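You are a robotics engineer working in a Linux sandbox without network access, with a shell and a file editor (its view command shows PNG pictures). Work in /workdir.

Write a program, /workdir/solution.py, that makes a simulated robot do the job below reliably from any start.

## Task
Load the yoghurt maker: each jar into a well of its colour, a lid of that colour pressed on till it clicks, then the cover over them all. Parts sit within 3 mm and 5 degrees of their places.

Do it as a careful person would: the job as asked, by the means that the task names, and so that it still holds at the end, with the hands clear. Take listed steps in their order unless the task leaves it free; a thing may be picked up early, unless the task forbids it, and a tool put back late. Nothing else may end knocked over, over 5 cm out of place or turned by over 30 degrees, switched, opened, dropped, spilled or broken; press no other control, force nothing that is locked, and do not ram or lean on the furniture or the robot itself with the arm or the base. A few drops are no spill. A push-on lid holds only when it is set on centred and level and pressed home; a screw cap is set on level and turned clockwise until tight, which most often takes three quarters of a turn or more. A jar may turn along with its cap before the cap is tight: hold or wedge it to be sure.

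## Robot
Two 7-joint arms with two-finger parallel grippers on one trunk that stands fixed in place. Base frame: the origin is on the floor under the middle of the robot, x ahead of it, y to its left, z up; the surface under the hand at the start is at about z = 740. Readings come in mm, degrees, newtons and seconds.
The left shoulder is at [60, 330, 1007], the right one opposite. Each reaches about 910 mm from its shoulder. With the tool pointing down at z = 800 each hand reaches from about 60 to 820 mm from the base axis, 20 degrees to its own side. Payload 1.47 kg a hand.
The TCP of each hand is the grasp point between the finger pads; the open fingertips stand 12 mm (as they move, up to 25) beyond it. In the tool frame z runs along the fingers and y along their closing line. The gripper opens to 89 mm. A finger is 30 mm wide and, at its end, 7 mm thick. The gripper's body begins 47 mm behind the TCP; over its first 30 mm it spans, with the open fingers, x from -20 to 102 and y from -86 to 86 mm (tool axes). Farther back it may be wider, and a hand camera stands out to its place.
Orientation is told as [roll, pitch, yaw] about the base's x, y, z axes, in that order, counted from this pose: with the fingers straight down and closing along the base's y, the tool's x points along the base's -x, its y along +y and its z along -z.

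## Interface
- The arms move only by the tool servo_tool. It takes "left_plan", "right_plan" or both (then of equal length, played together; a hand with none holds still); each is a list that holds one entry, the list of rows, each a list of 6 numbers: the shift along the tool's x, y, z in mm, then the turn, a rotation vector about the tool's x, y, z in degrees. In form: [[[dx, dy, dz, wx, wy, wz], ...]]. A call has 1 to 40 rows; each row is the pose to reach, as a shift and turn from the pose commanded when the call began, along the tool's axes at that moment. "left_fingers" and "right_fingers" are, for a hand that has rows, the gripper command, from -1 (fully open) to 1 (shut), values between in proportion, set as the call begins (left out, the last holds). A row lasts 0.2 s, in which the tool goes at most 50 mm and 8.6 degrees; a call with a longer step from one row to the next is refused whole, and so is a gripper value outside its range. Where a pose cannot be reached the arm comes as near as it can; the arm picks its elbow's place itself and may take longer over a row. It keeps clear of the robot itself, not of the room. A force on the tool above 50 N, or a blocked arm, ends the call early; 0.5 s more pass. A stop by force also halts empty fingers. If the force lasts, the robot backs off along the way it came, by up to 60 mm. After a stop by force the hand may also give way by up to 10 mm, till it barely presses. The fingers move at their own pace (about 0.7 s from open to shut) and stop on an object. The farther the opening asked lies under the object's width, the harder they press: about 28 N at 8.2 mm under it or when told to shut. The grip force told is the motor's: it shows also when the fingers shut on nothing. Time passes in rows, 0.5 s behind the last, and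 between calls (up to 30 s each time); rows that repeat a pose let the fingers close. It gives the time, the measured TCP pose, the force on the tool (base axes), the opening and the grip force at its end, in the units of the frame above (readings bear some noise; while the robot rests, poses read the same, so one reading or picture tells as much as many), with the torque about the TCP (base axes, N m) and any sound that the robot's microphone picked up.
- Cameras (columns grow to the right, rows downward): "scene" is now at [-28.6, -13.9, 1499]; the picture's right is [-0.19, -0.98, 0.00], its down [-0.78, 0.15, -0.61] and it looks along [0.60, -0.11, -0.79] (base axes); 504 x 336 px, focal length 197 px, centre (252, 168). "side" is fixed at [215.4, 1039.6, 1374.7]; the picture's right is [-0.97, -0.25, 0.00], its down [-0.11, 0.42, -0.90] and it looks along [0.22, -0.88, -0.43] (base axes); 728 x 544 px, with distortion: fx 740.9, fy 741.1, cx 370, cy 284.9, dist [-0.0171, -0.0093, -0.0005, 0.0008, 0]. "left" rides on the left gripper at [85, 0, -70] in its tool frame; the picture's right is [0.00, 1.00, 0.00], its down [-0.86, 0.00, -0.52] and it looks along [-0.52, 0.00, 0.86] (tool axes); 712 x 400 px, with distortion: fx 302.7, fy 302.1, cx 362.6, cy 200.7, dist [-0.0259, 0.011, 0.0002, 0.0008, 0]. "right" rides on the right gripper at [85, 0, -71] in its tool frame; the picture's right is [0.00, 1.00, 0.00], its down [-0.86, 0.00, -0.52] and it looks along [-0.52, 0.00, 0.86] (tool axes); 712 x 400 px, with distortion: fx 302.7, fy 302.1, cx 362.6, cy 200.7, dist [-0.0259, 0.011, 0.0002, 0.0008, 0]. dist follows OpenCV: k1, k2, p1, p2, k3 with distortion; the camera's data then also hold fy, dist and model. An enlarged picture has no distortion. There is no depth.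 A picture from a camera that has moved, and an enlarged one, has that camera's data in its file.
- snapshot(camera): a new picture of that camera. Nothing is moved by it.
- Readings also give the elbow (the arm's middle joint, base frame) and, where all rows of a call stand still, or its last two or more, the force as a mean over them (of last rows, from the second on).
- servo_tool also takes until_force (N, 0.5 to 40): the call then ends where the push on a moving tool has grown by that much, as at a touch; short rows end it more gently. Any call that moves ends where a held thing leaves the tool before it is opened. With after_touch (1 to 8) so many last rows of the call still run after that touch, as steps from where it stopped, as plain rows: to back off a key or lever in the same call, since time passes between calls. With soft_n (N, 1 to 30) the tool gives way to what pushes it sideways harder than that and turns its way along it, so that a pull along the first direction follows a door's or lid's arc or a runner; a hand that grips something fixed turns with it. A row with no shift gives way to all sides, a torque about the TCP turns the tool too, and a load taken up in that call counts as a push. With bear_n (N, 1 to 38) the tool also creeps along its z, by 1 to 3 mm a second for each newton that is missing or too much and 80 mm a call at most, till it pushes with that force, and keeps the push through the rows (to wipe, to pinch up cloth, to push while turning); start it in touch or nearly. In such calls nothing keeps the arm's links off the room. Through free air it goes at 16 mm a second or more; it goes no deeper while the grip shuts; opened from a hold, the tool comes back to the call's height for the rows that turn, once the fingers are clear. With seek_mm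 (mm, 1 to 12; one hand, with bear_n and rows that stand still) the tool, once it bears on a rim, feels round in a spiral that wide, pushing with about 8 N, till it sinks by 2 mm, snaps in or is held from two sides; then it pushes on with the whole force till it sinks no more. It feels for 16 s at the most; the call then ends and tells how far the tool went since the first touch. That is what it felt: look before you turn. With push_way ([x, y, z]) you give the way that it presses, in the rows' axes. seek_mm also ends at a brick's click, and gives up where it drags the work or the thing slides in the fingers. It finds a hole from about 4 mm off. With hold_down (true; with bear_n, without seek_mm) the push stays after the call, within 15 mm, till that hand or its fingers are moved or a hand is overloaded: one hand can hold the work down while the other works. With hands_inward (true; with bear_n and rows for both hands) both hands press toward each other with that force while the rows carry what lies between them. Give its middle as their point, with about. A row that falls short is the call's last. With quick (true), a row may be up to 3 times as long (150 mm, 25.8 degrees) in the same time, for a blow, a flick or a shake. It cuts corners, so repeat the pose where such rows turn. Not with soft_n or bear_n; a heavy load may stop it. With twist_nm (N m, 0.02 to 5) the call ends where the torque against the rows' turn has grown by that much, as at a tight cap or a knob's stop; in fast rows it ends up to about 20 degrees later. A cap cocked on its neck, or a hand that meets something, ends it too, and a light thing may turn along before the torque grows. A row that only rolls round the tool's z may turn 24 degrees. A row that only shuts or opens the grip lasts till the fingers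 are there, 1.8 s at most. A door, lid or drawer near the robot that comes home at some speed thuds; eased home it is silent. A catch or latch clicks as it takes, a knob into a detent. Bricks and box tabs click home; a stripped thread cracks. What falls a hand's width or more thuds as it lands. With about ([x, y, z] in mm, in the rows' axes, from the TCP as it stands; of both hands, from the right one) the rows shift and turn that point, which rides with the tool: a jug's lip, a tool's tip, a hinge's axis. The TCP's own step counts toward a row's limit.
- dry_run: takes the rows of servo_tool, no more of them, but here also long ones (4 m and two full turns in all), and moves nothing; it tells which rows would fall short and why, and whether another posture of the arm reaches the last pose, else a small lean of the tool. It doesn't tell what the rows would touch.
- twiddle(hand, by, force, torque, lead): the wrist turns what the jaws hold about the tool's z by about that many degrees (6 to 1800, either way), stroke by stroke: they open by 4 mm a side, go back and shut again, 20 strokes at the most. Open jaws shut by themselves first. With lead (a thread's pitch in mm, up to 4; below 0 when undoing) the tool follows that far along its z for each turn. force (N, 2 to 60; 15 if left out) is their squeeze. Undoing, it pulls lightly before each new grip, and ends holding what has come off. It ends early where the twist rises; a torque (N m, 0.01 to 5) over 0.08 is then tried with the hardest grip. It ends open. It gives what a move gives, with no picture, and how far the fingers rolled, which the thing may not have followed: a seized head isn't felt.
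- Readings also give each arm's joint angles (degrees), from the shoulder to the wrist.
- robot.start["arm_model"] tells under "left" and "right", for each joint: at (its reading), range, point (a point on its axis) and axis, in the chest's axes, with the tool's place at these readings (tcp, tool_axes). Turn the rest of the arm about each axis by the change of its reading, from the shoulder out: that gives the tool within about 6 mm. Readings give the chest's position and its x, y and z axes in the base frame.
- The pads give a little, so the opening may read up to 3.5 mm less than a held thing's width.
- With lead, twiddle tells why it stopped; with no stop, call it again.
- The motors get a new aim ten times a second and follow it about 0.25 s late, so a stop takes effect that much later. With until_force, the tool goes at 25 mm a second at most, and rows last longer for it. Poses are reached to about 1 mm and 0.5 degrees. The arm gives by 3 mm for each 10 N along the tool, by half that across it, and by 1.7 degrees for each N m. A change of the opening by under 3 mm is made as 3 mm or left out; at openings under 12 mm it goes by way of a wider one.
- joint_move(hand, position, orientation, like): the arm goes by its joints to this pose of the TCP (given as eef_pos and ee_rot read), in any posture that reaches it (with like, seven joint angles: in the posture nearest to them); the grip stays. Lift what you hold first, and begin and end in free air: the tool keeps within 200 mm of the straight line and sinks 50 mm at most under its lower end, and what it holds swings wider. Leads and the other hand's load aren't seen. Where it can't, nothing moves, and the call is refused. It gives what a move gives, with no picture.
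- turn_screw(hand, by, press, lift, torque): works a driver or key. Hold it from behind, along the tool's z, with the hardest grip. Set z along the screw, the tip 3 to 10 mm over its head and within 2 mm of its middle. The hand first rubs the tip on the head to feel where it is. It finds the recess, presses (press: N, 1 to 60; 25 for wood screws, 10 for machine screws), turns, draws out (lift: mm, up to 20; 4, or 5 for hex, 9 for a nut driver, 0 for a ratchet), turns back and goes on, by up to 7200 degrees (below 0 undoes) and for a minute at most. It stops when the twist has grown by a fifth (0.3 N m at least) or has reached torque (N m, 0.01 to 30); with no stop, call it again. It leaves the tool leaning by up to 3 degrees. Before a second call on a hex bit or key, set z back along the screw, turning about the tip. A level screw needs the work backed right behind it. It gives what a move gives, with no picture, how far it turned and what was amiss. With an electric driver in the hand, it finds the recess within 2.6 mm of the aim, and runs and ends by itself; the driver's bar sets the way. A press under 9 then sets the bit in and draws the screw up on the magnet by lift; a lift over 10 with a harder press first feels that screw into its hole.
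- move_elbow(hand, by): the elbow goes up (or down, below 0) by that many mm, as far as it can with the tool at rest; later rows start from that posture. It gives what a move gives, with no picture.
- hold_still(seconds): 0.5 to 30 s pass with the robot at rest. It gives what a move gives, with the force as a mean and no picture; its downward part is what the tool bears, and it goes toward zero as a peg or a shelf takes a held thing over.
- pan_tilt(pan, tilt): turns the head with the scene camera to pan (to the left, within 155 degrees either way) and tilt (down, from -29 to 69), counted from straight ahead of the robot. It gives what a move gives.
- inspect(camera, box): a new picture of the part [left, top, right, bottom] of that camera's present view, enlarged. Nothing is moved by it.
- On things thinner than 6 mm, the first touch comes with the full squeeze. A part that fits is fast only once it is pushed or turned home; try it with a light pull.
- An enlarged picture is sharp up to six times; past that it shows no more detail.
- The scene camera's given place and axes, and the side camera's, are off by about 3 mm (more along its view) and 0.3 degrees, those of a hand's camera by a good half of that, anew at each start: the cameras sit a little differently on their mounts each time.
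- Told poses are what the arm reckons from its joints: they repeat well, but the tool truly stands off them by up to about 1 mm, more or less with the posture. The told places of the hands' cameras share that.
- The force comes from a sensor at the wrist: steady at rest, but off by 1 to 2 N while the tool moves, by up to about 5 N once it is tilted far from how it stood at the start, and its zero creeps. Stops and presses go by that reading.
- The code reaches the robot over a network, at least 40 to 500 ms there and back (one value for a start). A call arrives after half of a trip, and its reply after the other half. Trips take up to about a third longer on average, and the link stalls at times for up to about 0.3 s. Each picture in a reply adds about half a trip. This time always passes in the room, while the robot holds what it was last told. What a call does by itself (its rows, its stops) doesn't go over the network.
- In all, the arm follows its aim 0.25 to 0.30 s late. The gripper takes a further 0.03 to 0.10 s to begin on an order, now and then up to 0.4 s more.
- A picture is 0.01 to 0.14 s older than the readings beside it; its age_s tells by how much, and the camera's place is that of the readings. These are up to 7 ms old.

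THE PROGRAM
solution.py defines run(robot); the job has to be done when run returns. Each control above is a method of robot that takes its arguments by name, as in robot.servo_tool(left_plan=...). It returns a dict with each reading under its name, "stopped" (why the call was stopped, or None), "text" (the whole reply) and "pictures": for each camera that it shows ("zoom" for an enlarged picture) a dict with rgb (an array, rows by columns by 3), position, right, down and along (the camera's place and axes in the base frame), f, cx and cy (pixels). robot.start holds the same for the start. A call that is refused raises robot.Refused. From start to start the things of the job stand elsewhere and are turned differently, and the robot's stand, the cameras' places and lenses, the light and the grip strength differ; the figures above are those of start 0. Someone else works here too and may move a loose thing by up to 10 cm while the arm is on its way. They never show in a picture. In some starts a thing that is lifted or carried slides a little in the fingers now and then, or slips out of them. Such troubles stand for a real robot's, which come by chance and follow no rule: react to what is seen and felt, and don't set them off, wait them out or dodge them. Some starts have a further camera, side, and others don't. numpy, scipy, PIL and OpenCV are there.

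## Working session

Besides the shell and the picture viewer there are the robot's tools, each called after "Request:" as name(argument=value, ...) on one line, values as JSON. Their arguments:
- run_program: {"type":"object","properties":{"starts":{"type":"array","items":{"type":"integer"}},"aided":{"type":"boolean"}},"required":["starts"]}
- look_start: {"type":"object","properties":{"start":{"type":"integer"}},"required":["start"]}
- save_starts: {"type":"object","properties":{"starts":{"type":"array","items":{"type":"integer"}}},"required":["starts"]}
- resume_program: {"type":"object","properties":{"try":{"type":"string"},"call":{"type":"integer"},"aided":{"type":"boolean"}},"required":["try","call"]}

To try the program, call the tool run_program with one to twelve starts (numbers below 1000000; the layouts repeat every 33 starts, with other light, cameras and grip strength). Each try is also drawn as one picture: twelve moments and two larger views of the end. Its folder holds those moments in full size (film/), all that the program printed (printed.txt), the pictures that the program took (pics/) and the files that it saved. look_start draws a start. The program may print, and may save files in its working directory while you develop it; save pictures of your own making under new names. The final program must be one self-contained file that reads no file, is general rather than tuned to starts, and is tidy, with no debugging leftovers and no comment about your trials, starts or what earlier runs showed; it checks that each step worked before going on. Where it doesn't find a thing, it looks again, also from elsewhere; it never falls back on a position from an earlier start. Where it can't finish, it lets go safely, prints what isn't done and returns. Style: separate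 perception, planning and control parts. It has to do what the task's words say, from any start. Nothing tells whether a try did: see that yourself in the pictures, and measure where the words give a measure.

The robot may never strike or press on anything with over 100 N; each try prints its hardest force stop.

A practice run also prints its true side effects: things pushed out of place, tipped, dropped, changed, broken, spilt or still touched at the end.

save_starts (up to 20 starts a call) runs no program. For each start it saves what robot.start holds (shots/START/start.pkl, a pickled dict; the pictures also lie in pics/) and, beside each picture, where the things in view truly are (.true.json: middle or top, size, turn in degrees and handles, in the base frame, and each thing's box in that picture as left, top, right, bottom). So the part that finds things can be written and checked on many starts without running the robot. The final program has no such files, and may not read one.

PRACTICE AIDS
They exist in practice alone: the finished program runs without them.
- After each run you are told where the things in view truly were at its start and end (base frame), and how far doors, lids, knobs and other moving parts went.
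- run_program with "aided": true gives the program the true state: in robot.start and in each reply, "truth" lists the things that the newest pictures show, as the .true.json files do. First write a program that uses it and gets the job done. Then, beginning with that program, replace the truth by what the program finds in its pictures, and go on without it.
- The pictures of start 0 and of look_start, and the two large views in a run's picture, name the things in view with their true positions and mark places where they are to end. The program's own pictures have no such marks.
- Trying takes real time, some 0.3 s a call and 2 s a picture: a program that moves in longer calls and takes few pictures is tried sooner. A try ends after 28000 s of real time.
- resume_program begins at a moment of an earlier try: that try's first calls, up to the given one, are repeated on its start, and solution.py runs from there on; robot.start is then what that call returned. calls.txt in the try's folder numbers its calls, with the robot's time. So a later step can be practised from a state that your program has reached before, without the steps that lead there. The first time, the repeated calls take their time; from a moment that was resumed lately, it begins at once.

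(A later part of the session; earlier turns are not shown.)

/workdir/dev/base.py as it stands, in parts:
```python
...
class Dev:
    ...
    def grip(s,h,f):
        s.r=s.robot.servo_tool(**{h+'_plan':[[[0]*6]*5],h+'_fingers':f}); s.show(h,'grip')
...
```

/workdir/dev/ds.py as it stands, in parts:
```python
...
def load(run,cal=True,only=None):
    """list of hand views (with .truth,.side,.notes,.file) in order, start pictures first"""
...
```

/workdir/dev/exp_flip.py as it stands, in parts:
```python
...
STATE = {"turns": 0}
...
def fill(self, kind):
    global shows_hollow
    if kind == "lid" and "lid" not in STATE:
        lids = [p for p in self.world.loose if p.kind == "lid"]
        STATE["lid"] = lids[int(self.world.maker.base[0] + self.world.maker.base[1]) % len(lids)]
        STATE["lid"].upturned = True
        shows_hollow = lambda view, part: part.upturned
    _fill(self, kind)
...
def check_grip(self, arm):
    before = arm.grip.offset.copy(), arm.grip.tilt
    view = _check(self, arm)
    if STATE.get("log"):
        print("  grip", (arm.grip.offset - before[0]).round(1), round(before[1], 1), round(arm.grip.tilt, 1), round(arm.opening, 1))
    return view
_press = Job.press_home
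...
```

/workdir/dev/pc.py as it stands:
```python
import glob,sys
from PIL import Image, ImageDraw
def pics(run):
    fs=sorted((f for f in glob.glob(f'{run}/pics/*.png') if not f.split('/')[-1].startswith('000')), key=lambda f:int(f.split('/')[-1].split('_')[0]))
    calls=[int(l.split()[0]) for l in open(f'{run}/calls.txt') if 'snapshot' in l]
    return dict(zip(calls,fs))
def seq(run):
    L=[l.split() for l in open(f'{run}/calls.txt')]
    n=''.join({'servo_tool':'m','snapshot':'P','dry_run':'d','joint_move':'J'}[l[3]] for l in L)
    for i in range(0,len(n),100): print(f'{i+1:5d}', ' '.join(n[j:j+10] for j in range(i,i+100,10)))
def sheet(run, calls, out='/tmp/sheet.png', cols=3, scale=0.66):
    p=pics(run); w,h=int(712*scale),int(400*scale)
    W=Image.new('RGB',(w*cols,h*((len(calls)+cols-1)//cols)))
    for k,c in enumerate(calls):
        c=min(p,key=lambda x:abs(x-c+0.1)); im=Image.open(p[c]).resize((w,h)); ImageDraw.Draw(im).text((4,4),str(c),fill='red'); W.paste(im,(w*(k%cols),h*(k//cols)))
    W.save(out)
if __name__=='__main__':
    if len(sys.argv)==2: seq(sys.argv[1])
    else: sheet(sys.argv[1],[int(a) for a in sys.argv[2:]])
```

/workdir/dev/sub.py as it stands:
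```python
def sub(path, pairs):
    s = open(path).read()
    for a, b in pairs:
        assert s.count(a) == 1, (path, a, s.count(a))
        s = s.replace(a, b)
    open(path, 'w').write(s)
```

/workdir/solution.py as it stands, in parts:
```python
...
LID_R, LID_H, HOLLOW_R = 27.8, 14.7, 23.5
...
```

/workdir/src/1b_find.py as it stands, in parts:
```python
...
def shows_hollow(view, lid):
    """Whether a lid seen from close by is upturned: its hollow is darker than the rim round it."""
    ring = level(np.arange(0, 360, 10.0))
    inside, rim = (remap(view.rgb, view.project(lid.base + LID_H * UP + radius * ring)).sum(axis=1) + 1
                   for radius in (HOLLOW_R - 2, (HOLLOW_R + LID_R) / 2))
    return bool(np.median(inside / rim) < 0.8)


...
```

Request:
run_program(starts=[0,5,43], aided=true)

```text
start 0: the program ran to its end; ended at 560 s after 341 calls; force stops 0; side effects: none; picture: runs/028_start0/film.png
truly, at the start (base frame, mm): yoghurt maker middle [580.0, -152.0, 765.0], turned -92.0 degrees; blueberry yoghurt jar middle [576.0, 103.0, 772.0], turned -176.0 degrees; maple yoghurt jar middle [581.0, 24.0, 772.0], turned -68.0 degrees; strawberry yoghurt jar middle [429.0, 230.0, 772.0], turned 46.0 degrees; maple yoghurt jar middle [486.0, 18.0, 772.0], turned -95.0 degrees; blueberry yoghurt jar middle [682.0, 220.0, 772.0], turned -104.0 degrees; strawberry yoghurt jar middle [683.0, 25.0, 772.0], turned -53.0 degrees; maple yoghurt jar middle [492.0, 103.0, 772.0], turned -107.0 degrees; yoghurt maker cover middle [584.0, -417.0, 796.0], turned -85.0 degrees; blue jar lid middle [591.0, 191.0, 747.0], turned -133.0 degrees; yellow jar lid middle [400.0, -309.0, 747.0], turned 141.0 degrees; red jar lid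 middle [369.0, -70.0, 747.0], turned -16.0 degrees; yellow jar lid middle [403.0, 147.0, 747.0], turned -177.0 degrees; blue jar lid middle [407.0, -490.0, 747.0], turned 114.0 degrees; red jar lid middle [402.0, 16.0, 747.0], turned 5.0 degrees; yellow jar lid middle [401.0, -221.0, 747.0], turned 171.0 degrees
truly, at the end (base frame, mm): yoghurt maker middle [580.0, -152.0, 765.0], turned -92.0 degrees; blueberry yoghurt jar middle [650.0, -122.0, 810.0], turned -161.0 degrees; maple yoghurt jar middle [532.0, -209.0, 810.0], turned -88.0 degrees; strawberry yoghurt jar middle [595.0, -226.0, 810.0], turned 7.0 degrees; maple yoghurt jar middle [537.0, -91.0, 810.0], turned -108.0 degrees; blueberry yoghurt jar middle [506.0, -150.0, 810.0], turned -85.0 degrees; strawberry yoghurt jar middle [601.0, -81.0, 810.0], turned -64.0 degrees; maple yoghurt jar middle [647.0, -187.0, 810.0], turned -139.0 degrees; yoghurt maker cover middle [584.0, -417.0, 796.0], turned -85.0 degrees; blue jar lid middle [591.0, 191.0, 747.0], turned -133.0 degrees; yellow jar lid middle [400.0, -309.0, 747.0], turned 141.0 degrees; red jar lid middle [369.0, -70.0, 747.0], turned -16.0 degrees; yellow jar lid middle [537.0, -91.0, 839.0], turned 146.0 degrees; blue jar lid middle [407.0, -490.0, 747.0], turned 114.0 degrees; red jar lid middle [402.0, 16.0, 747.0], turned 5.0 degrees; yellow jar lid middle [401.0, -221.0, 747.0], turned 171.0 degrees
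Setback: the red jar is no longer where it was
turn left yellow lid [404. 146. 740.] -63 call 233
  grip [-0.9 -0.1  0.7] 60.0 60.0 56.0
  grip [-0.1 -0.1  2.3] -30.2 -30.2 54.8
  grip [ 0.1  0.2 -0.6] -30.2 -30.2 54.8
Setback: the yellow lid lies the other way up
turn left yellow lid [406. 146. 740.] -63 call 292
  grip [-1.2 -0.1  1.4] 60.0 60.0 54.8
  grip [ 0.6 -0.3 -0.5] -30.2 -30.2 54.8
  grip [-0.4  0.1  0.4] -30.2 -30.2 54.8
seated yellow lid

start 5: the program ran to its end; ended at 563 s after 339 calls; force stops 0; side effects: none; picture: runs/028_start5/film.png
truly, at the start (base frame, mm): yoghurt maker middle [730.0, -190.0, 765.0], turned -90.0 degrees; blueberry yoghurt jar middle [636.0, -19.0, 772.0], turned 15.0 degrees; maple yoghurt jar middle [742.0, -12.0, 772.0], turned 16.0 degrees; strawberry yoghurt jar middle [609.0, 212.0, 772.0], turned -84.0 degrees; maple yoghurt jar middle [684.0, 172.0, 772.0], turned 170.0 degrees; blueberry yoghurt jar middle [789.0, 176.0, 772.0], turned 89.0 degrees; strawberry yoghurt jar middle [827.0, 16.0, 772.0], turned 80.0 degrees; maple yoghurt jar middle [652.0, 79.0, 772.0], turned -111.0 degrees; yoghurt maker cover middle [736.0, -489.0, 796.0], turned -169.0 degrees; blue jar lid middle [549.0, -117.0, 747.0], turned -11.0 degrees; yellow jar lid middle [547.0, -375.0, 747.0], turned 39.0 degrees; red jar lid middle [539.0, -197.0, 747.0], turned -86.0 degrees; yellow jar lid middle [558.0, 109.0, 747.0], turned -127.0 degrees; blue jar lid middle [549.0, -476.0, 747.0], turned 14.0 degrees; red jar lid middle [550.0, -5.0, 747.0], turned 83.0 degrees; yellow jar lid middle [548.0, -276.0, 747.0], turned 5.0 degrees
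truly, at the end (base frame, mm): yoghurt maker middle [730.0, -190.0, 765.0], turned -90.0 degrees; blueberry yoghurt jar middle [797.0, -157.0, 810.0], turned -1.0 degrees; maple yoghurt jar middle [684.0, -248.0, 810.0], turned -2.0 degrees; strawberry yoghurt jar middle [747.0, -263.0, 810.0], turned -118.0 degrees; maple yoghurt jar middle [798.0, -224.0, 810.0], turned 167.0 degrees; blueberry yoghurt jar middle [655.0, -190.0, 810.0], turned 59.0 degrees; strawberry yoghurt jar middle [748.0, -117.0, 810.0], turned 60.0 degrees; maple yoghurt jar middle [684.0, -131.0, 810.0], turned -108.0 degrees; yoghurt maker cover middle [736.0, -489.0, 796.0], turned -169.0 degrees; blue jar lid middle [549.0, -117.0, 747.0], turned -11.0 degrees; yellow jar lid middle [547.0, -375.0, 747.0], turned 39.0 degrees; red jar lid middle [747.0, -263.0, 839.0], turned -151.0 degrees; yellow jar lid middle [558.0, 109.0, 747.0], turned -127.0 degrees; blue jar lid middle [549.0, -476.0, 747.0], turned 14.0 degrees; red jar lid middle [550.0, -5.0, 747.0], turned 83.0 degrees; yellow jar lid middle [548.0, -276.0, 747.0], turned 5.0 degrees
Setback: the blue jar is no longer where it was
turn right red lid [ 537. -197.  737.] 91 call 229
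  grip [-1.2  0.1  0.8] 55.0 55.0 55.6
  grip [ 5.4 -0.2  1.6] -35.0 -36.3 54.7
  grip [ 1.   0.2 -1.7] -36.3 -36.3 54.7
Setback: the red lid lies the other way up
turn right red lid [ 535. -197.  737.] 81 call 288
  grip [ 0.2 -0.1 -0.6] 60.0 60.0 56.0
  grip [ 3.9  0.5 -2.3] -29.9 -29.9 54.7
  grip [-0.1 -0.2  0.2] -29.9 -29.9 54.7
seated red lid

start 43: the program ran to its end; ended at 556 s after 313 calls; force stops 0; side effects: none; picture: runs/028_start43/film.png
truly, at the start (base frame, mm): yoghurt maker middle [620.0, -188.0, 765.0], turned -90.0 degrees; blueberry yoghurt jar middle [461.0, 193.0, 772.0], turned -80.0 degrees; maple yoghurt jar middle [712.0, -4.0, 772.0], turned -93.0 degrees; strawberry yoghurt jar middle [543.0, 168.0, 772.0], turned -147.0 degrees; maple yoghurt jar middle [526.0, -16.0, 772.0], turned -137.0 degrees; blueberry yoghurt jar middle [670.0, 164.0, 772.0], turned -12.0 degrees; strawberry yoghurt jar middle [642.0, 85.0, 772.0], turned -177.0 degrees; maple yoghurt jar middle [560.0, 77.0, 772.0], turned -96.0 degrees; yoghurt maker cover middle [708.0, -469.0, 796.0], turned 171.0 degrees; blue jar lid middle [440.0, -118.0, 747.0], turned 43.0 degrees; yellow jar lid middle [508.0, -427.0, 747.0], turned -88.0 degrees; red jar lid middle [628.0, -21.0, 747.0], turned 88.0 degrees; yellow jar lid middle [478.0, 68.0, 747.0], turned 0.0 degrees; blue jar lid middle [503.0, -534.0, 747.0], turned 66.0 degrees; red jar lid middle [430.0, -27.0, 747.0], turned -7.0 degrees; yellow jar lid middle [447.0, -262.0, 747.0], turned -139.0 degrees
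truly, at the end (base frame, mm): yoghurt maker middle [620.0, -188.0, 765.0], turned -90.0 degrees; blueberry yoghurt jar middle [689.0, -156.0, 810.0], turned -78.0 degrees; maple yoghurt jar middle [689.0, -222.0, 810.0], turned -100.0 degrees; strawberry yoghurt jar middle [638.0, -262.0, 810.0], turned 174.0 degrees; maple yoghurt jar middle [575.0, -247.0, 810.0], turned -162.0 degrees; blueberry yoghurt jar middle [546.0, -188.0, 810.0], turned -85.0 degrees; strawberry yoghurt jar middle [638.0, -116.0, 810.0], turned 143.0 degrees; maple yoghurt jar middle [575.0, -130.0, 810.0], turned -104.0 degrees; yoghurt maker cover middle [708.0, -469.0, 796.0], turned 171.0 degrees; blue jar lid middle [440.0, -118.0, 747.0], turned 43.0 degrees; yellow jar lid middle [508.0, -427.0, 747.0], turned -88.0 degrees; red jar lid middle [628.0, -21.0, 747.0], turned 88.0 degrees; yellow jar lid middle [575.0, -130.0, 839.0], turned -33.0 degrees; blue jar lid middle [503.0, -534.0, 747.0], turned 66.0 degrees; red jar lid middle [430.0, -27.0, 747.0], turned -7.0 degrees; yellow jar lid middle [447.0, -262.0, 747.0], turned -139.0 degrees
turn left yellow lid [478.  68. 741.] -67 call 203
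  grip [-1.  -0.   0.7] 60.0 60.0 56.0
  grip [1.4 0.2 1.2] -29.8 -31.1 54.9
  grip [ 0.3  0.1 -0.4] -31.1 -31.1 54.9
Setback: the yellow lid lies the other way up
turn left yellow lid [477.  71. 737.] -67 call 263
  grip [-1.2 -0.   1.3] 60.0 60.0 54.9
  grip [ 3.2 -0.1 -2. ] -29.8 -29.8 55.3
  grip [-0.3  0.   0.3] -29.8 -29.8 55.3
seated yellow lid
```

```bash
cd /workdir; python3 - <<'E'
import pickle,numpy as np
for run,calls in (('028_start5',(229,288)),('028_start43',(203,263)),('028_start0',(233,292))):
    L=pickle.load(open(f'runs/{run}/log.pkl','rb'))
    for c in calls:
        side='left' if any('left_plan' in l[1] for l in L[c-4:c]) else 'right'
        p=[l[2][side+'_eef_pos'] for l in L[c-4:c] if side+'_eef_pos' in l[2]][-1]; out=[]
        for i in range(c-1,c+22):
            n,k,r=L[i]
            if n=='servo_tool': p=r[side+'_eef_pos']
            if n=='snapshot':
                t=min((t for t in r['truth'] if t['name'].endswith('lid')),key=lambda t:np.linalg.norm(np.subtract(t['centre'],p)))
                out.append(f"{i}:{t['centre']} t{t['tilt']}")
        print(run,' '.join(out))
# were the jars moved?
for run in ('028_start0','028_start5'):
    L=pickle.load(open(f'runs/{run}/log.pkl','rb')); first=None; seen=set()
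    for n,k,r in L:
        for t in r.get('truth',[]):
            if t['name'].endswith('yoghurt jar') and abs(t['centre'][2]-772)<.6: seen.add((t['name'][:5],round(t['centre'][0]/10),round(t['centre'][1]/10)))
    print(sorted(seen))
E
python3 dev/pc.py runs/028_start5 283 287 291 296 300 306
```

```text
028_start5 228:[539.0, -197.0, 748.0] t0 232:[537.0, -197.0, 804.0] t90 238:[537.0, -191.0, 768.0] t90 242:[537.0, -198.0, 783.0] t179
028_start5 287:[537.0, -196.0, 747.0] t180 291:[535.0, -199.0, 804.0] t90 297:[536.0, -196.0, 768.0] t90 301:[534.0, -200.0, 782.0] t1
028_start43 202:[478.0, 68.0, 748.0] t0 206:[478.0, 67.0, 809.0] t90 212:[480.0, 66.0, 768.0] t90 216:[478.0, 67.0, 787.0] t179
028_start43 262:[478.0, 69.0, 748.0] t180 266:[477.0, 72.0, 806.0] t90 272:[478.0, 71.0, 768.0] t90 276:[476.0, 72.0, 784.0] t0
028_start0 232:[403.0, 147.0, 748.0] t0 236:[405.0, 147.0, 808.0] t89 242:[406.0, 145.0, 768.0] t90 246:[405.0, 146.0, 788.0] t179
028_start0 291:[405.0, 147.0, 748.0] t180 295:[406.0, 148.0, 808.0] t91 301:[407.0, 144.0, 767.0] t90 305:[406.0, 148.0, 787.0] t0
[('blueb', 58, 10), ('blueb', 68, 22), ('maple', 49, 2), ('maple', 49, 10), ('maple', 58, 2), ('straw', 43, 23), ('straw', 50, 20), ('straw', 68, 2)]
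[('blueb', 64, -2), ('blueb', 69, 18), ('blueb', 79, 18), ('maple', 65, 8), ('maple', 68, 17), ('maple', 74, -1), ('straw', 61, 21), ('straw', 83, 2)]
```

View /tmp/sheet.png

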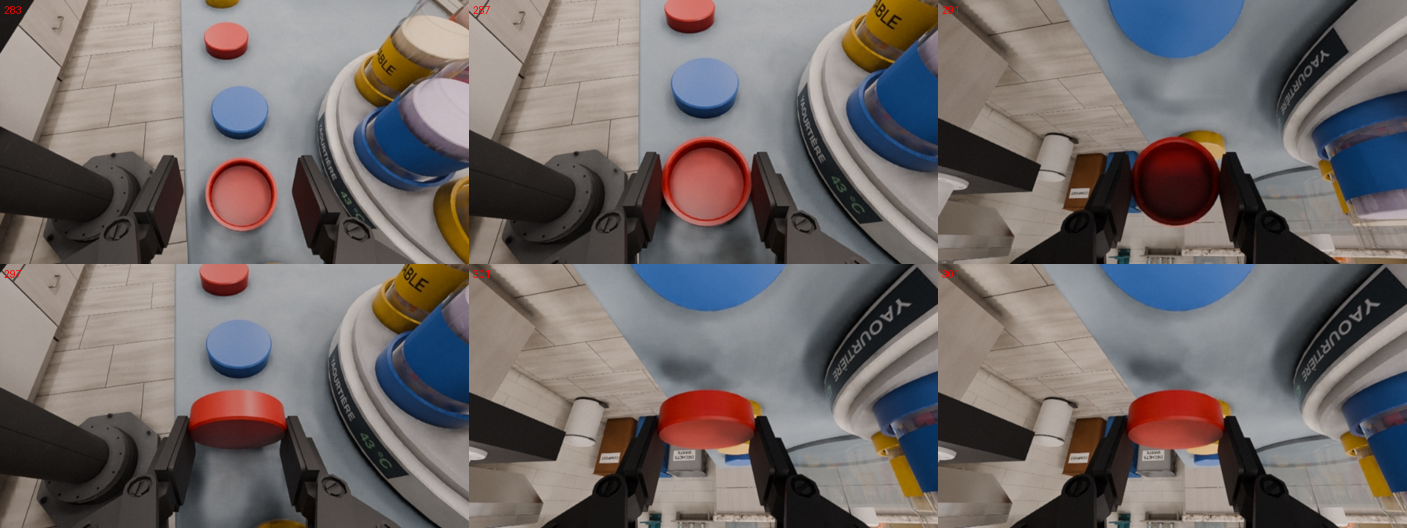

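```bash
cd /workdir; python3 - <<'E'
import pickle,numpy as np
for run,calls in (('028_start5',(229,288)),('028_start0',(233,))):
    L=pickle.load(open(f'runs/{run}/log.pkl','rb'))
    for c in calls:
        side='left' if any('left_plan' in l[1] for l in L[c-4:c]) else 'right'
        for i in range(c+1,c+10):
            n,k,r=L[i]
            if n=='servo_tool':
                p=r[side+'_eef_pos']; t=min((t for t in r['truth'] if t['name'].endswith('lid')),key=lambda t:np.linalg.norm(np.subtract(t['centre'],p)))
                print(i,p,r[side+'_ee_rot'],r[side+'_force'],r[side+'_opening'],t['centre'],t['tilt'],(r['stopped'] or '')[:20])
        print()
E
python3 dev/inv.py runs/028_*; python3 - <<'E'
import pickle,numpy as np
np.set_printoptions(precision=2,suppress=True,linewidth=200)
D=pickle.load(open('/workdir/dev/inv.pkl','rb')); R=np.arange(18,28.1,.5)
for d in D: print(d[0][-7:],d[1],d[2],round(d[3]),round(d[4],2), np.median(d[5]/((d[5][15]+d[5][16])/2),axis=1)[2:16])
E
```

```text
230 [539.3, -211.2, 911.6] [-0.2, 55.2, -89.6] [0.1, 0.2, 0.2] 55.6 [539.0, -197.0, 892.0] 0 
231 [537.4, -178.7, 818.0] [0.0, -34.8, -89.7] [0.2, -0.2, 0.1] 55.6 [537.0, -198.0, 804.0] 90 
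233 [537.0, -173.5, 782.5] [0.0, -34.9, -89.2] [0.0, 0.0, -0.1] 55.6 [537.0, -193.0, 768.0] 90 
234 [537.0, -173.2, 782.4] [0.0, -34.8, -89.2] [0.0, -0.2, 0.5] 55.6 [537.0, -192.0, 768.0] 90 stopped in row 4 (ri
235 [537.0, -173.2, 782.4] [0.0, -34.8, -89.2] [0.3, -0.1, 0.3] 63.5 [541.0, -192.0, 767.0] 90 
236 [537.7, -217.7, 770.9] [0.1, 54.8, -89.4] [0.0, 0.2, 0.4] 63.5 [541.0, -192.0, 767.0] 90 
237 [537.6, -217.7, 770.8] [0.0, 54.7, -89.4] [0.0, 0.0, 0.4] 54.7 [537.0, -191.0, 768.0] 90 

289 [534.8, -212.3, 910.7] [0.3, 60.2, -99.4] [0.1, 0.2, 0.1] 56.0 [537.0, -197.0, 891.0] 180 
290 [538.8, -179.9, 818.8] [-0.1, -29.8, -99.4] [0.3, 0.0, 0.1] 56.0 [535.0, -199.0, 804.0] 90 
292 [539.7, -176.8, 783.4] [-0.1, -29.8, -99.4] [0.1, 0.0, 0.3] 56.0 [536.0, -196.0, 768.0] 90 
293 [539.7, -176.6, 783.4] [-0.1, -29.8, -99.4] [0.0, -0.2, 0.7] 56.0 [536.0, -196.0, 768.0] 90 stopped in row 4 (ri
294 [539.7, -176.6, 783.4] [-0.1, -29.8, -99.4] [0.0, -0.1, 0.4] 63.5 [539.0, -196.0, 768.0] 90 
295 [532.4, -217.8, 770.1] [0.0, 59.8, -99.1] [0.1, 0.2, 0.4] 63.5 [540.0, -197.0, 767.0] 90 
296 [532.3, -217.6, 770.1] [0.0, 60.3, -99.1] [0.2, 0.1, 0.4] 54.7 [536.0, -196.0, 768.0] 90 

234 [395.8, 160.8, 854.9] [0.0, 59.6, 116.9] [-0.5, 0.5, 0.0] 56.0 [403.0, 147.0, 835.0] 0 
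235 [413.6, 130.3, 822.9] [0.2, -29.9, 117.0] [-0.3, -0.3, -0.2] 56.0 [405.0, 147.0, 807.0] 89 
237 [414.6, 128.4, 787.7] [-0.2, -30.2, 117.2] [-0.1, -0.1, -0.3] 56.0 [406.0, 146.0, 772.0] 90 
238 [414.8, 128.1, 783.1] [-0.2, -30.3, 117.2] [-0.4, -0.1, 0.4] 56.0 [406.0, 145.0, 768.0] 90 stopped in row 7 (le
239 [414.7, 128.1, 783.1] [-0.2, -30.3, 117.2] [-0.4, -0.2, -0.1] 63.6 [408.0, 146.0, 768.0] 90 
240 [394.9, 165.0, 772.9] [0.0, 59.6, 116.7] [-0.3, -0.1, 0.1] 63.6 [408.0, 147.0, 767.0] 90 
241 [394.9, 165.0, 773.0] [0.0, 59.6, 116.6] [-0.2, 0.0, 0.3] 54.8 [406.0, 145.0, 768.0] 90 

11
_start0 228 red 60 1.0 [1.   1.   1.   1.   1.   1.01 1.   1.01 1.01 1.01 1.   1.01 1.01 1.  ]
_start0 257 red 0 0.97 [0.66 0.64 0.63 0.64 0.64 0.64 0.64 0.66 0.69 0.7  0.73 0.79 0.84 0.96]
_start0 287 red 60 1.0 [0.77 0.75 0.72 0.71 0.66 0.64 0.6  0.58 0.53 0.57 0.72 0.78 0.83 0.96]
start43 198 red 60 1.0 [1.01 1.01 1.   1.   1.   1.   1.01 1.01 1.01 1.01 1.01 1.01 1.01 1.01]
start43 228 yellow 0 0.95 [0.57 0.57 0.57 0.58 0.59 0.59 0.59 0.62 0.64 0.67 0.74 0.8  0.82 0.93]
start43 258 red 60 1.0 [0.84 0.82 0.79 0.75 0.72 0.7  0.69 0.65 0.61 0.59 0.74 0.79 0.83 0.96]
start43 288 yellow 0 0.97 [0.97 0.96 0.96 0.97 0.97 0.97 0.97 0.98 0.98 0.99 0.99 0.99 0.99 1.  ]
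_start5 224 red 55 1.0 [1.02 1.02 1.01 1.01 1.01 1.01 1.01 1.01 1.01 1.01 1.01 1.   1.   1.  ]
_start5 252 red 5 1.0 [0.51 0.51 0.48 0.48 0.48 0.49 0.48 0.5  0.51 0.5  0.64 0.79 0.86 0.95]
_start5 283 red 60 1.0 [0.83 0.79 0.76 0.72 0.69 0.67 0.64 0.53 0.35 0.34 0.47 0.57 0.68 0.92]
_start5 313 red 5 1.0 [0.95 0.94 0.95 0.95 0.95 0.96 0.96 0.97 0.97 0.97 0.98 0.99 0.99 1.  ]
```

```bash
cd /workdir; python3 - <<'E'
import sys; sys.path.insert(0,'dev')
from sub import sub
sub('src/1b_find.py', [('(HOLLOW_R - 2, (HOLLOW_R + LID_R) / 2)','(HOLLOW_R - 1, (HOLLOW_R + LID_R) / 2)'),('np.median(inside / rim) < 0.8)','np.median(inside / rim) < 0.82)')])
sub('dev/exp_flip.py', [('if p.kind == "lid"]','if p.kind == "lid" and (p.colour == "blue" or p.base[1] < -250)]'),
 ('''    if STATE.get("log"):
        print("  grip", (arm.grip.offset - before[0]).round(1), round(before[1], 1), round(arm.grip.tilt, 1), round(arm.opening, 1))
''','')])
E
sh dev/build.sh; cat dev/exp_flip.py >> solution.py; python3 -m py_compile solution.py
```

```text
1890 solution.py
```

Request:
run_program(starts=[46,47,55,63,73], aided=true)

```text
start 46: the program ran to its end; ended at 2245 s after 1227 calls; force stops 0; side effects: yogurt lid on the floor; picture: runs/029_start46/film.png
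truly, at the start (base frame, mm): yoghurt maker middle [730.0, -90.0, 765.0], turned -90.0 degrees; blueberry yoghurt jar middle [728.0, 89.0, 772.0], turned 99.0 degrees; maple yoghurt jar middle [768.0, 178.0, 772.0], turned -125.0 degrees; strawberry yoghurt jar middle [742.0, 315.0, 772.0], turned -38.0 degrees; maple yoghurt jar middle [613.0, 84.0, 772.0], turned 44.0 degrees; blueberry yoghurt jar middle [820.0, 260.0, 772.0], turned -90.0 degrees; strawberry yoghurt jar middle [661.0, 268.0, 772.0], turned 0.0 degrees; maple yoghurt jar middle [670.0, 172.0, 772.0], turned -115.0 degrees; yoghurt maker cover middle [817.0, -372.0, 796.0], turned -85.0 degrees; blue jar lid middle [565.0, -13.0, 747.0], turned -1.0 degrees; yellow jar lid middle [631.0, -401.0, 747.0], turned 104.0 degrees; red jar lid middle [565.0, -87.0, 747.0], turned -3.0 degrees; yellow jar lid middle [562.0, 165.0, 747.0], turned 0.0 degrees; blue jar lid middle [611.0, -266.0, 747.0], turned 144.0 degrees; red jar lid middle [506.0, 245.0, 747.0], turned -159.0 degrees; yellow jar lid middle [549.0, -177.0, 747.0], turned -12.0 degrees
truly, at the end (base frame, mm): 
turn left yellow lid [525.  71. 741.] 6 call 240
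Setback: the yellow lid lies the other way up
Setback: the yellow lid lies the other way up
Setback: the yellow lid lies the other way up
Setback: the yellow lid lies the other way up
Setback: the yellow lid lies the other way up
turn left yellow lid [522.  71. 742.] 6 call 420
Setback: the fingers did not close on the yellow lid
Setback: no lid for the places left is in sight and in reach
Setback: no lid for the places left is in sight and in reach
Setback: no lid for the places left is in sight and in reach
Setback: no lid for the places left is in sight and in reach
Setback: no lid for the places left is in sight and in reach
Setback: no lid for the places left is in sight and in reach
Setback: no lid for the places left is in sight and in reach
Setback: no lid for the places left is in sight and in reach
Not done: the yellow lid of well 6 is not in place
Not done: the cover is not in place

start 47: the program ran to its end; ended at 771 s after 409 calls; force stops 0; side effects: none; picture: runs/029_start47/film.png
truly, at the start (base frame, mm): yoghurt maker middle [627.0, -102.0, 765.0], turned -88.0 degrees; blueberry yoghurt jar middle [621.0, 189.0, 772.0], turned -105.0 degrees; maple yoghurt jar middle [719.0, 81.0, 772.0], turned 8.0 degrees; strawberry yoghurt jar middle [474.0, 264.0, 772.0], turned 30.0 degrees; maple yoghurt jar middle [536.0, 96.0, 772.0], turned -115.0 degrees; blueberry yoghurt jar middle [742.0, 283.0, 772.0], turned 167.0 degrees; strawberry yoghurt jar middle [702.0, 181.0, 772.0], turned -92.0 degrees; maple yoghurt jar middle [633.0, 91.0, 772.0], turned 38.0 degrees; yoghurt maker cover middle [687.0, -397.0, 796.0], turned -62.0 degrees; blue jar lid middle [447.0, 172.0, 747.0], turned 47.0 degrees; yellow jar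 lid middle [454.0, -232.0, 747.0], turned 15.0 degrees; red jar lid middle [447.0, -38.0, 747.0], turned -79.0 degrees; yellow jar lid middle [630.0, 284.0, 747.0], turned 123.0 degrees; blue jar lid middle [415.0, -324.0, 747.0], turned 157.0 degrees; red jar lid middle [436.0, 61.0, 747.0], turned -115.0 degrees; yellow jar lid middle [448.0, -123.0, 747.0], turned 163.0 degrees
truly, at the end (base frame, mm): yoghurt maker middle [627.0, -102.0, 765.0], turned -88.0 degrees; blueberry yoghurt jar middle [552.0, -106.0, 810.0], turned -168.0 degrees; maple yoghurt jar middle [582.0, -163.0, 810.0], turned -15.0 degrees; strawberry yoghurt jar middle [647.0, -175.0, 810.0], turned 35.0 degrees; maple yoghurt jar middle [696.0, -132.0, 810.0], turned -140.0 degrees; blueberry yoghurt jar middle [694.0, -68.0, 810.0], turned 69.0 degrees; strawberry yoghurt jar middle [642.0, -29.0, 810.0], turned -94.0 degrees; maple yoghurt jar middle [578.0, -46.0, 810.0], turned 22.0 degrees; yoghurt maker cover middle [687.0, -397.0, 796.0], turned -62.0 degrees; blue jar lid middle [552.0, -106.0, 839.0], turned 15.0 degrees; yellow jar lid middle [454.0, -232.0, 747.0], turned 15.0 degrees; red jar lid middle [447.0, -38.0, 747.0], turned -79.0 degrees; yellow jar lid middle [630.0, 284.0, 747.0], turned 123.0 degrees; blue jar lid middle [415.0, -324.0, 747.0], turned 157.0 degrees; red jar lid middle [436.0, 61.0, 747.0], turned -115.0 degrees; yellow jar lid middle [448.0, -123.0, 747.0], turned 163.0 degrees
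Setback: the red jar slipped out of the fingers
Setback: the red jar slipped out of the fingers
turn left blue lid [445. 172. 741.] -57 call 298
Setback: the blue lid lies the other way up
turn left blue lid [444. 172. 739.] -57 call 358
seated blue lid

start 55: the program ran to its end; ended at 546 s after 316 calls; force stops 0; side effects: none; picture: runs/029_start55/film.png
truly, at the start (base frame, mm): yoghurt maker middle [580.0, -190.0, 765.0], turned -90.0 degrees; blueberry yoghurt jar middle [584.0, 107.0, 772.0], turned -90.0 degrees; maple yoghurt jar middle [680.0, -20.0, 772.0], turned -85.0 degrees; strawberry yoghurt jar middle [499.0, 180.0, 772.0], turned 152.0 degrees; maple yoghurt jar middle [581.0, -14.0, 772.0], turned 88.0 degrees; blueberry yoghurt jar middle [681.0, 187.0, 772.0], turned 19.0 degrees; strawberry yoghurt jar middle [680.0, 67.0, 772.0], turned -26.0 degrees; maple yoghurt jar middle [502.0, 39.0, 772.0], turned -107.0 degrees; yoghurt maker cover middle [653.0, -513.0, 796.0], turned -169.0 degrees; blue jar lid middle [399.0, 176.0, 747.0], turned -131.0 degrees; yellow jar lid middle [411.0, -371.0, 747.0], turned 155.0 degrees; red jar lid middle [401.0, -144.0, 747.0], turned -29.0 degrees; yellow jar lid middle [408.0, 75.0, 747.0], turned -17.0 degrees; blue jar lid middle [451.0, -514.0, 747.0], turned 28.0 degrees; red jar lid middle [357.0, -29.0, 747.0], turned 34.0 degrees; yellow jar lid middle [413.0, -264.0, 747.0], turned 9.0 degrees
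truly, at the end (base frame, mm): yoghurt maker middle [580.0, -190.0, 765.0], turned -90.0 degrees; blueberry yoghurt jar middle [505.0, -190.0, 810.0], turned -116.0 degrees; maple yoghurt jar middle [648.0, -222.0, 810.0], turned -91.0 degrees; strawberry yoghurt jar middle [598.0, -263.0, 810.0], turned 104.0 degrees; maple yoghurt jar middle [534.0, -248.0, 810.0], turned 67.0 degrees; blueberry yoghurt jar middle [648.0, -157.0, 810.0], turned -83.0 degrees; strawberry yoghurt jar middle [597.0, -118.0, 810.0], turned -43.0 degrees; maple yoghurt jar middle [534.0, -131.0, 810.0], turned -119.0 degrees; yoghurt maker cover middle [653.0, -513.0, 796.0], turned -169.0 degrees; blue jar lid middle [399.0, 176.0, 747.0], turned -131.0 degrees; yellow jar lid middle [534.0, -248.0, 839.0], turned 153.0 degrees; red jar lid middle [401.0, -144.0, 747.0], turned -29.0 degrees; yellow jar lid middle [408.0, 75.0, 747.0], turned -17.0 degrees; blue jar lid middle [451.0, -514.0, 747.0], turned 28.0 degrees; red jar lid middle [357.0, -29.0, 747.0], turned 34.0 degrees; yellow jar lid middle [413.0, -264.0, 747.0], turned 9.0 degrees
turn right yellow lid [ 410. -371.  740.] -42 call 203
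Setback: the yellow lid lies the other way up
turn right yellow lid [ 410. -371.  741.] -42 call 265
seated yellow lid

start 63: the program ran to its end; ended at 539 s after 318 calls; force stops 0; side effects: none; picture: runs/029_start63/film.png
truly, at the start (base frame, mm): yoghurt maker middle [730.0, -90.0, 765.0], turned -90.0 degrees; blueberry yoghurt jar middle [708.0, 267.0, 772.0], turned -93.0 degrees; maple yoghurt jar middle [819.0, 258.0, 772.0], turned -71.0 degrees; strawberry yoghurt jar middle [623.0, 262.0, 772.0], turned 65.0 degrees; maple yoghurt jar middle [653.0, 89.0, 772.0], turned -109.0 degrees; blueberry yoghurt jar middle [717.0, 178.0, 772.0], turned 153.0 degrees; strawberry yoghurt jar middle [814.0, 142.0, 772.0], turned 16.0 degrees; maple yoghurt jar middle [541.0, 228.0, 772.0], turned 87.0 degrees; yoghurt maker cover middle [881.0, -384.0, 796.0], turned 2.0 degrees; blue jar lid middle [545.0, -2.0, 747.0], turned -98.0 degrees; yellow jar lid middle [692.0, -453.0, 747.0], turned -132.0 degrees; red jar lid middle [557.0, -128.0, 747.0], turned 11.0 degrees; yellow jar lid middle [632.0, 174.0, 747.0], turned -88.0 degrees; blue jar lid middle [532.0, -312.0, 747.0], turned -58.0 degrees; red jar lid middle [560.0, 85.0, 747.0], turned 24.0 degrees; yellow jar lid middle [706.0, -292.0, 747.0], turned 174.0 degrees
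truly, at the end (base frame, mm): yoghurt maker middle [730.0, -90.0, 765.0], turned -90.0 degrees; blueberry yoghurt jar middle [656.0, -91.0, 810.0], turned -123.0 degrees; maple yoghurt jar middle [684.0, -149.0, 810.0], turned -134.0 degrees; strawberry yoghurt jar middle [747.0, -163.0, 810.0], turned 33.0 degrees; maple yoghurt jar middle [684.0, -31.0, 810.0], turned -104.0 degrees; blueberry yoghurt jar middle [798.0, -58.0, 810.0], turned 135.0 degrees; strawberry yoghurt jar middle [747.0, -17.0, 810.0], turned 3.0 degrees; maple yoghurt jar middle [798.0, -122.0, 810.0], turned 93.0 degrees; yoghurt maker cover middle [881.0, -384.0, 796.0], turned 2.0 degrees; blue jar lid middle [545.0, -2.0, 747.0], turned -98.0 degrees; yellow jar lid middle [692.0, -453.0, 747.0], turned -132.0 degrees; red jar lid middle [557.0, -128.0, 747.0], turned 11.0 degrees; yellow jar lid middle [632.0, 174.0, 747.0], turned -88.0 degrees; blue jar lid middle [798.0, -58.0, 839.0], turned -49.0 degrees; red jar lid middle [560.0, 85.0, 747.0], turned 24.0 degrees; yellow jar lid middle [706.0, -292.0, 747.0], turned 174.0 degrees
turn right blue lid [ 534. -310.  743.] -33 call 205
Setback: the blue lid lies the other way up
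turn right blue lid [ 536. -308.  743.] -32 call 267
seated blue lid

start 73: the program ran to its end; ended at 904 s after 450 calls; force stops 0; side effects: none; picture: runs/029_start73/film.png
truly, at the start (base frame, mm): yoghurt maker middle [685.0, -208.0, 765.0], turned -89.0 degrees; blueberry yoghurt jar middle [682.0, 124.0, 772.0], turned -178.0 degrees; maple yoghurt jar middle [770.0, -10.0, 772.0], turned -90.0 degrees; strawberry yoghurt jar middle [500.0, 72.0, 772.0], turned 147.0 degrees; maple yoghurt jar middle [614.0, -37.0, 772.0], turned 100.0 degrees; blueberry yoghurt jar middle [769.0, 195.0, 772.0], turned -30.0 degrees; strawberry yoghurt jar middle [758.0, 96.0, 772.0], turned -85.0 degrees; maple yoghurt jar middle [543.0, 192.0, 772.0], turned 144.0 degrees; yoghurt maker cover middle [690.0, -466.0, 796.0], turned -90.0 degrees; blue jar lid middle [507.0, -131.0, 747.0], turned 53.0 degrees; yellow jar lid middle [523.0, -386.0, 747.0], turned -14.0 degrees; red jar lid middle [692.0, -23.0, 747.0], turned 170.0 degrees; yellow jar lid middle [591.0, 74.0, 747.0], turned -36.0 degrees; blue jar lid middle [516.0, -542.0, 747.0], turned 163.0 degrees; red jar lid middle [498.0, -34.0, 747.0], turned 2.0 degrees; yellow jar lid middle [515.0, -234.0, 747.0], turned 8.0 degrees
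truly, at the end (base frame, mm): yoghurt maker middle [685.0, -208.0, 765.0], turned -89.0 degrees; blueberry yoghurt jar middle [678.0, 63.0, 766.0], turned 169.0 degrees; maple yoghurt jar middle [640.0, -266.0, 810.0], turned -98.0 degrees; strawberry yoghurt jar middle [704.0, -281.0, 810.0], turned 110.0 degrees; maple yoghurt jar middle [614.0, -37.0, 772.0], turned 100.0 degrees; blueberry yoghurt jar middle [769.0, 195.0, 772.0], turned -30.0 degrees; strawberry yoghurt jar middle [764.0, 88.0, 772.0], turned -88.0 degrees; maple yoghurt jar middle [543.0, 192.0, 772.0], turned 144.0 degrees; yoghurt maker cover middle [690.0, -466.0, 796.0], turned -90.0 degrees; blue jar lid middle [507.0, -131.0, 747.0], turned 53.0 degrees; yellow jar lid middle [523.0, -386.0, 747.0], turned -14.0 degrees; red jar lid middle [692.0, -23.0, 747.0], turned 170.0 degrees; yellow jar lid middle [591.0, 74.0, 747.0], turned -36.0 degrees; blue jar lid middle [516.0, -542.0, 747.0], turned 163.0 degrees; red jar lid middle [498.0, -34.0, 747.0], turned 2.0 degrees; yellow jar lid middle [515.0, -234.0, 747.0], turned 8.0 degrees
Setback: the blue jar is no longer where it was
Setback: the blue jar slipped out of the fingers
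Setback: something is in the way of setting the blue jar down
Setback: there is no place to set the blue jar down
Setback: there is no place to set the blue jar down
Setback: there is no place to set the blue jar down
Setback: there is no place to set the blue jar down
Setback: there is no place to set the blue jar down
Setback: there is no place to set the blue jar down
Not done: the blue jar of well 0 is not in place
Not done: the red jar of well 1 is not in place
Not done: the yellow jar of well 2 is not in place
Not done: the blue jar of well 3 is not in place
Not done: the yellow jar of well 6 is not in place
Not done: the blue lid of well 0 is not in place
Not done: the red lid of well 1 is not in place
Not done: the yellow lid of well 2 is not in place
Not done: the blue lid of well 3 is not in place
Not done: the yellow lid of well 4 is not in place
Not done: the red lid of well 5 is not in place
Not done: the yellow lid of well 6 is not in place
Not done: the cover is not in place
```

```bash
cd /workdir && ls && ls dev src runs | head -150 && wc -l src/*
```

```text
__pycache__
dev
pics
runs
shots
solution.py
src
start0
dev:
a.txt
b.py
b.txt
ba0.pkl
base.py
build.sh
cal.json
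cal.py
cam.py
ds.py
exp_dry.py
exp_flip.py
exp_grip.py
exp_noise.py
exp_survey.py
fcal.pkl
flip_test.py
g1.py
g2.py
g3.py
g4.py
g5.py
g6.py
g7.py
gstat.pkl
gstat.py
held.pkl
held.py
heldlid.pkl
inv.pkl
inv.py
jt.py
jt2.py
l3.txt
l38.txt
l39.txt
l4.txt
l40.txt
l45.txt
l46.txt
l47.txt
l49.txt
l50.txt
l51.txt
l53.txt
l54.txt
l55.txt
l56.txt
l58.txt
l63.txt
l65.txt
l69.txt
lg.py
m_a.jpg
m_b.jpg
m_c.jpg
m_s.jpg
mkset.py
mkset2.py
mont.py
moves.py
ov.py
pc.py
plan_test.py
rec.py
right_test.py
seatstat.py
slide.py
slip.py
slip2.py
solution_final_v1.py
solution_v2_dev.py
src_v1
src_v2
src_v3
src_v4
sub.py
survey.py
survey.txt
survey2.py
t.jpg
t.png
t1.py
t10.py
t11.py
t12.py
t13.py
t14.py
t15.py
t16.py
t17.py
t18.py
t19.py
t2.jpg
t2.py
t20.py
t21.py
t22.py
t23.py
t24.py
t25.py
t3.py
t4.py
t5.py
t6.py
t7.py
t8.py
t9.py
t_a.png
table.pkl
v1.py
v2.py
v3.py

runs:
003_start5
004_start0
005_start0
006_start0
007_start0
008_start13
008_start2
009_start104
009_start106
009_start111
009_start112
009_start116
009_start119
009_start120
009_start129
009_start131
009_start99
010_start99
011_start99
012_start99
013_start1
013_start2
013_start3
013_start4
014_start1
015_start1
015_start99
016_start3
016_start46
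016_start65
017_start4
017_start40
017_start45
017_start50
  302 src/0_model.py
  344 src/1a_view.py
  224 src/1b_find.py
   52 src/1c_room.py
  404 src/2_planning.py
  165 src/3a_arm.py
  367 src/3b_job.py
 1858 total
```

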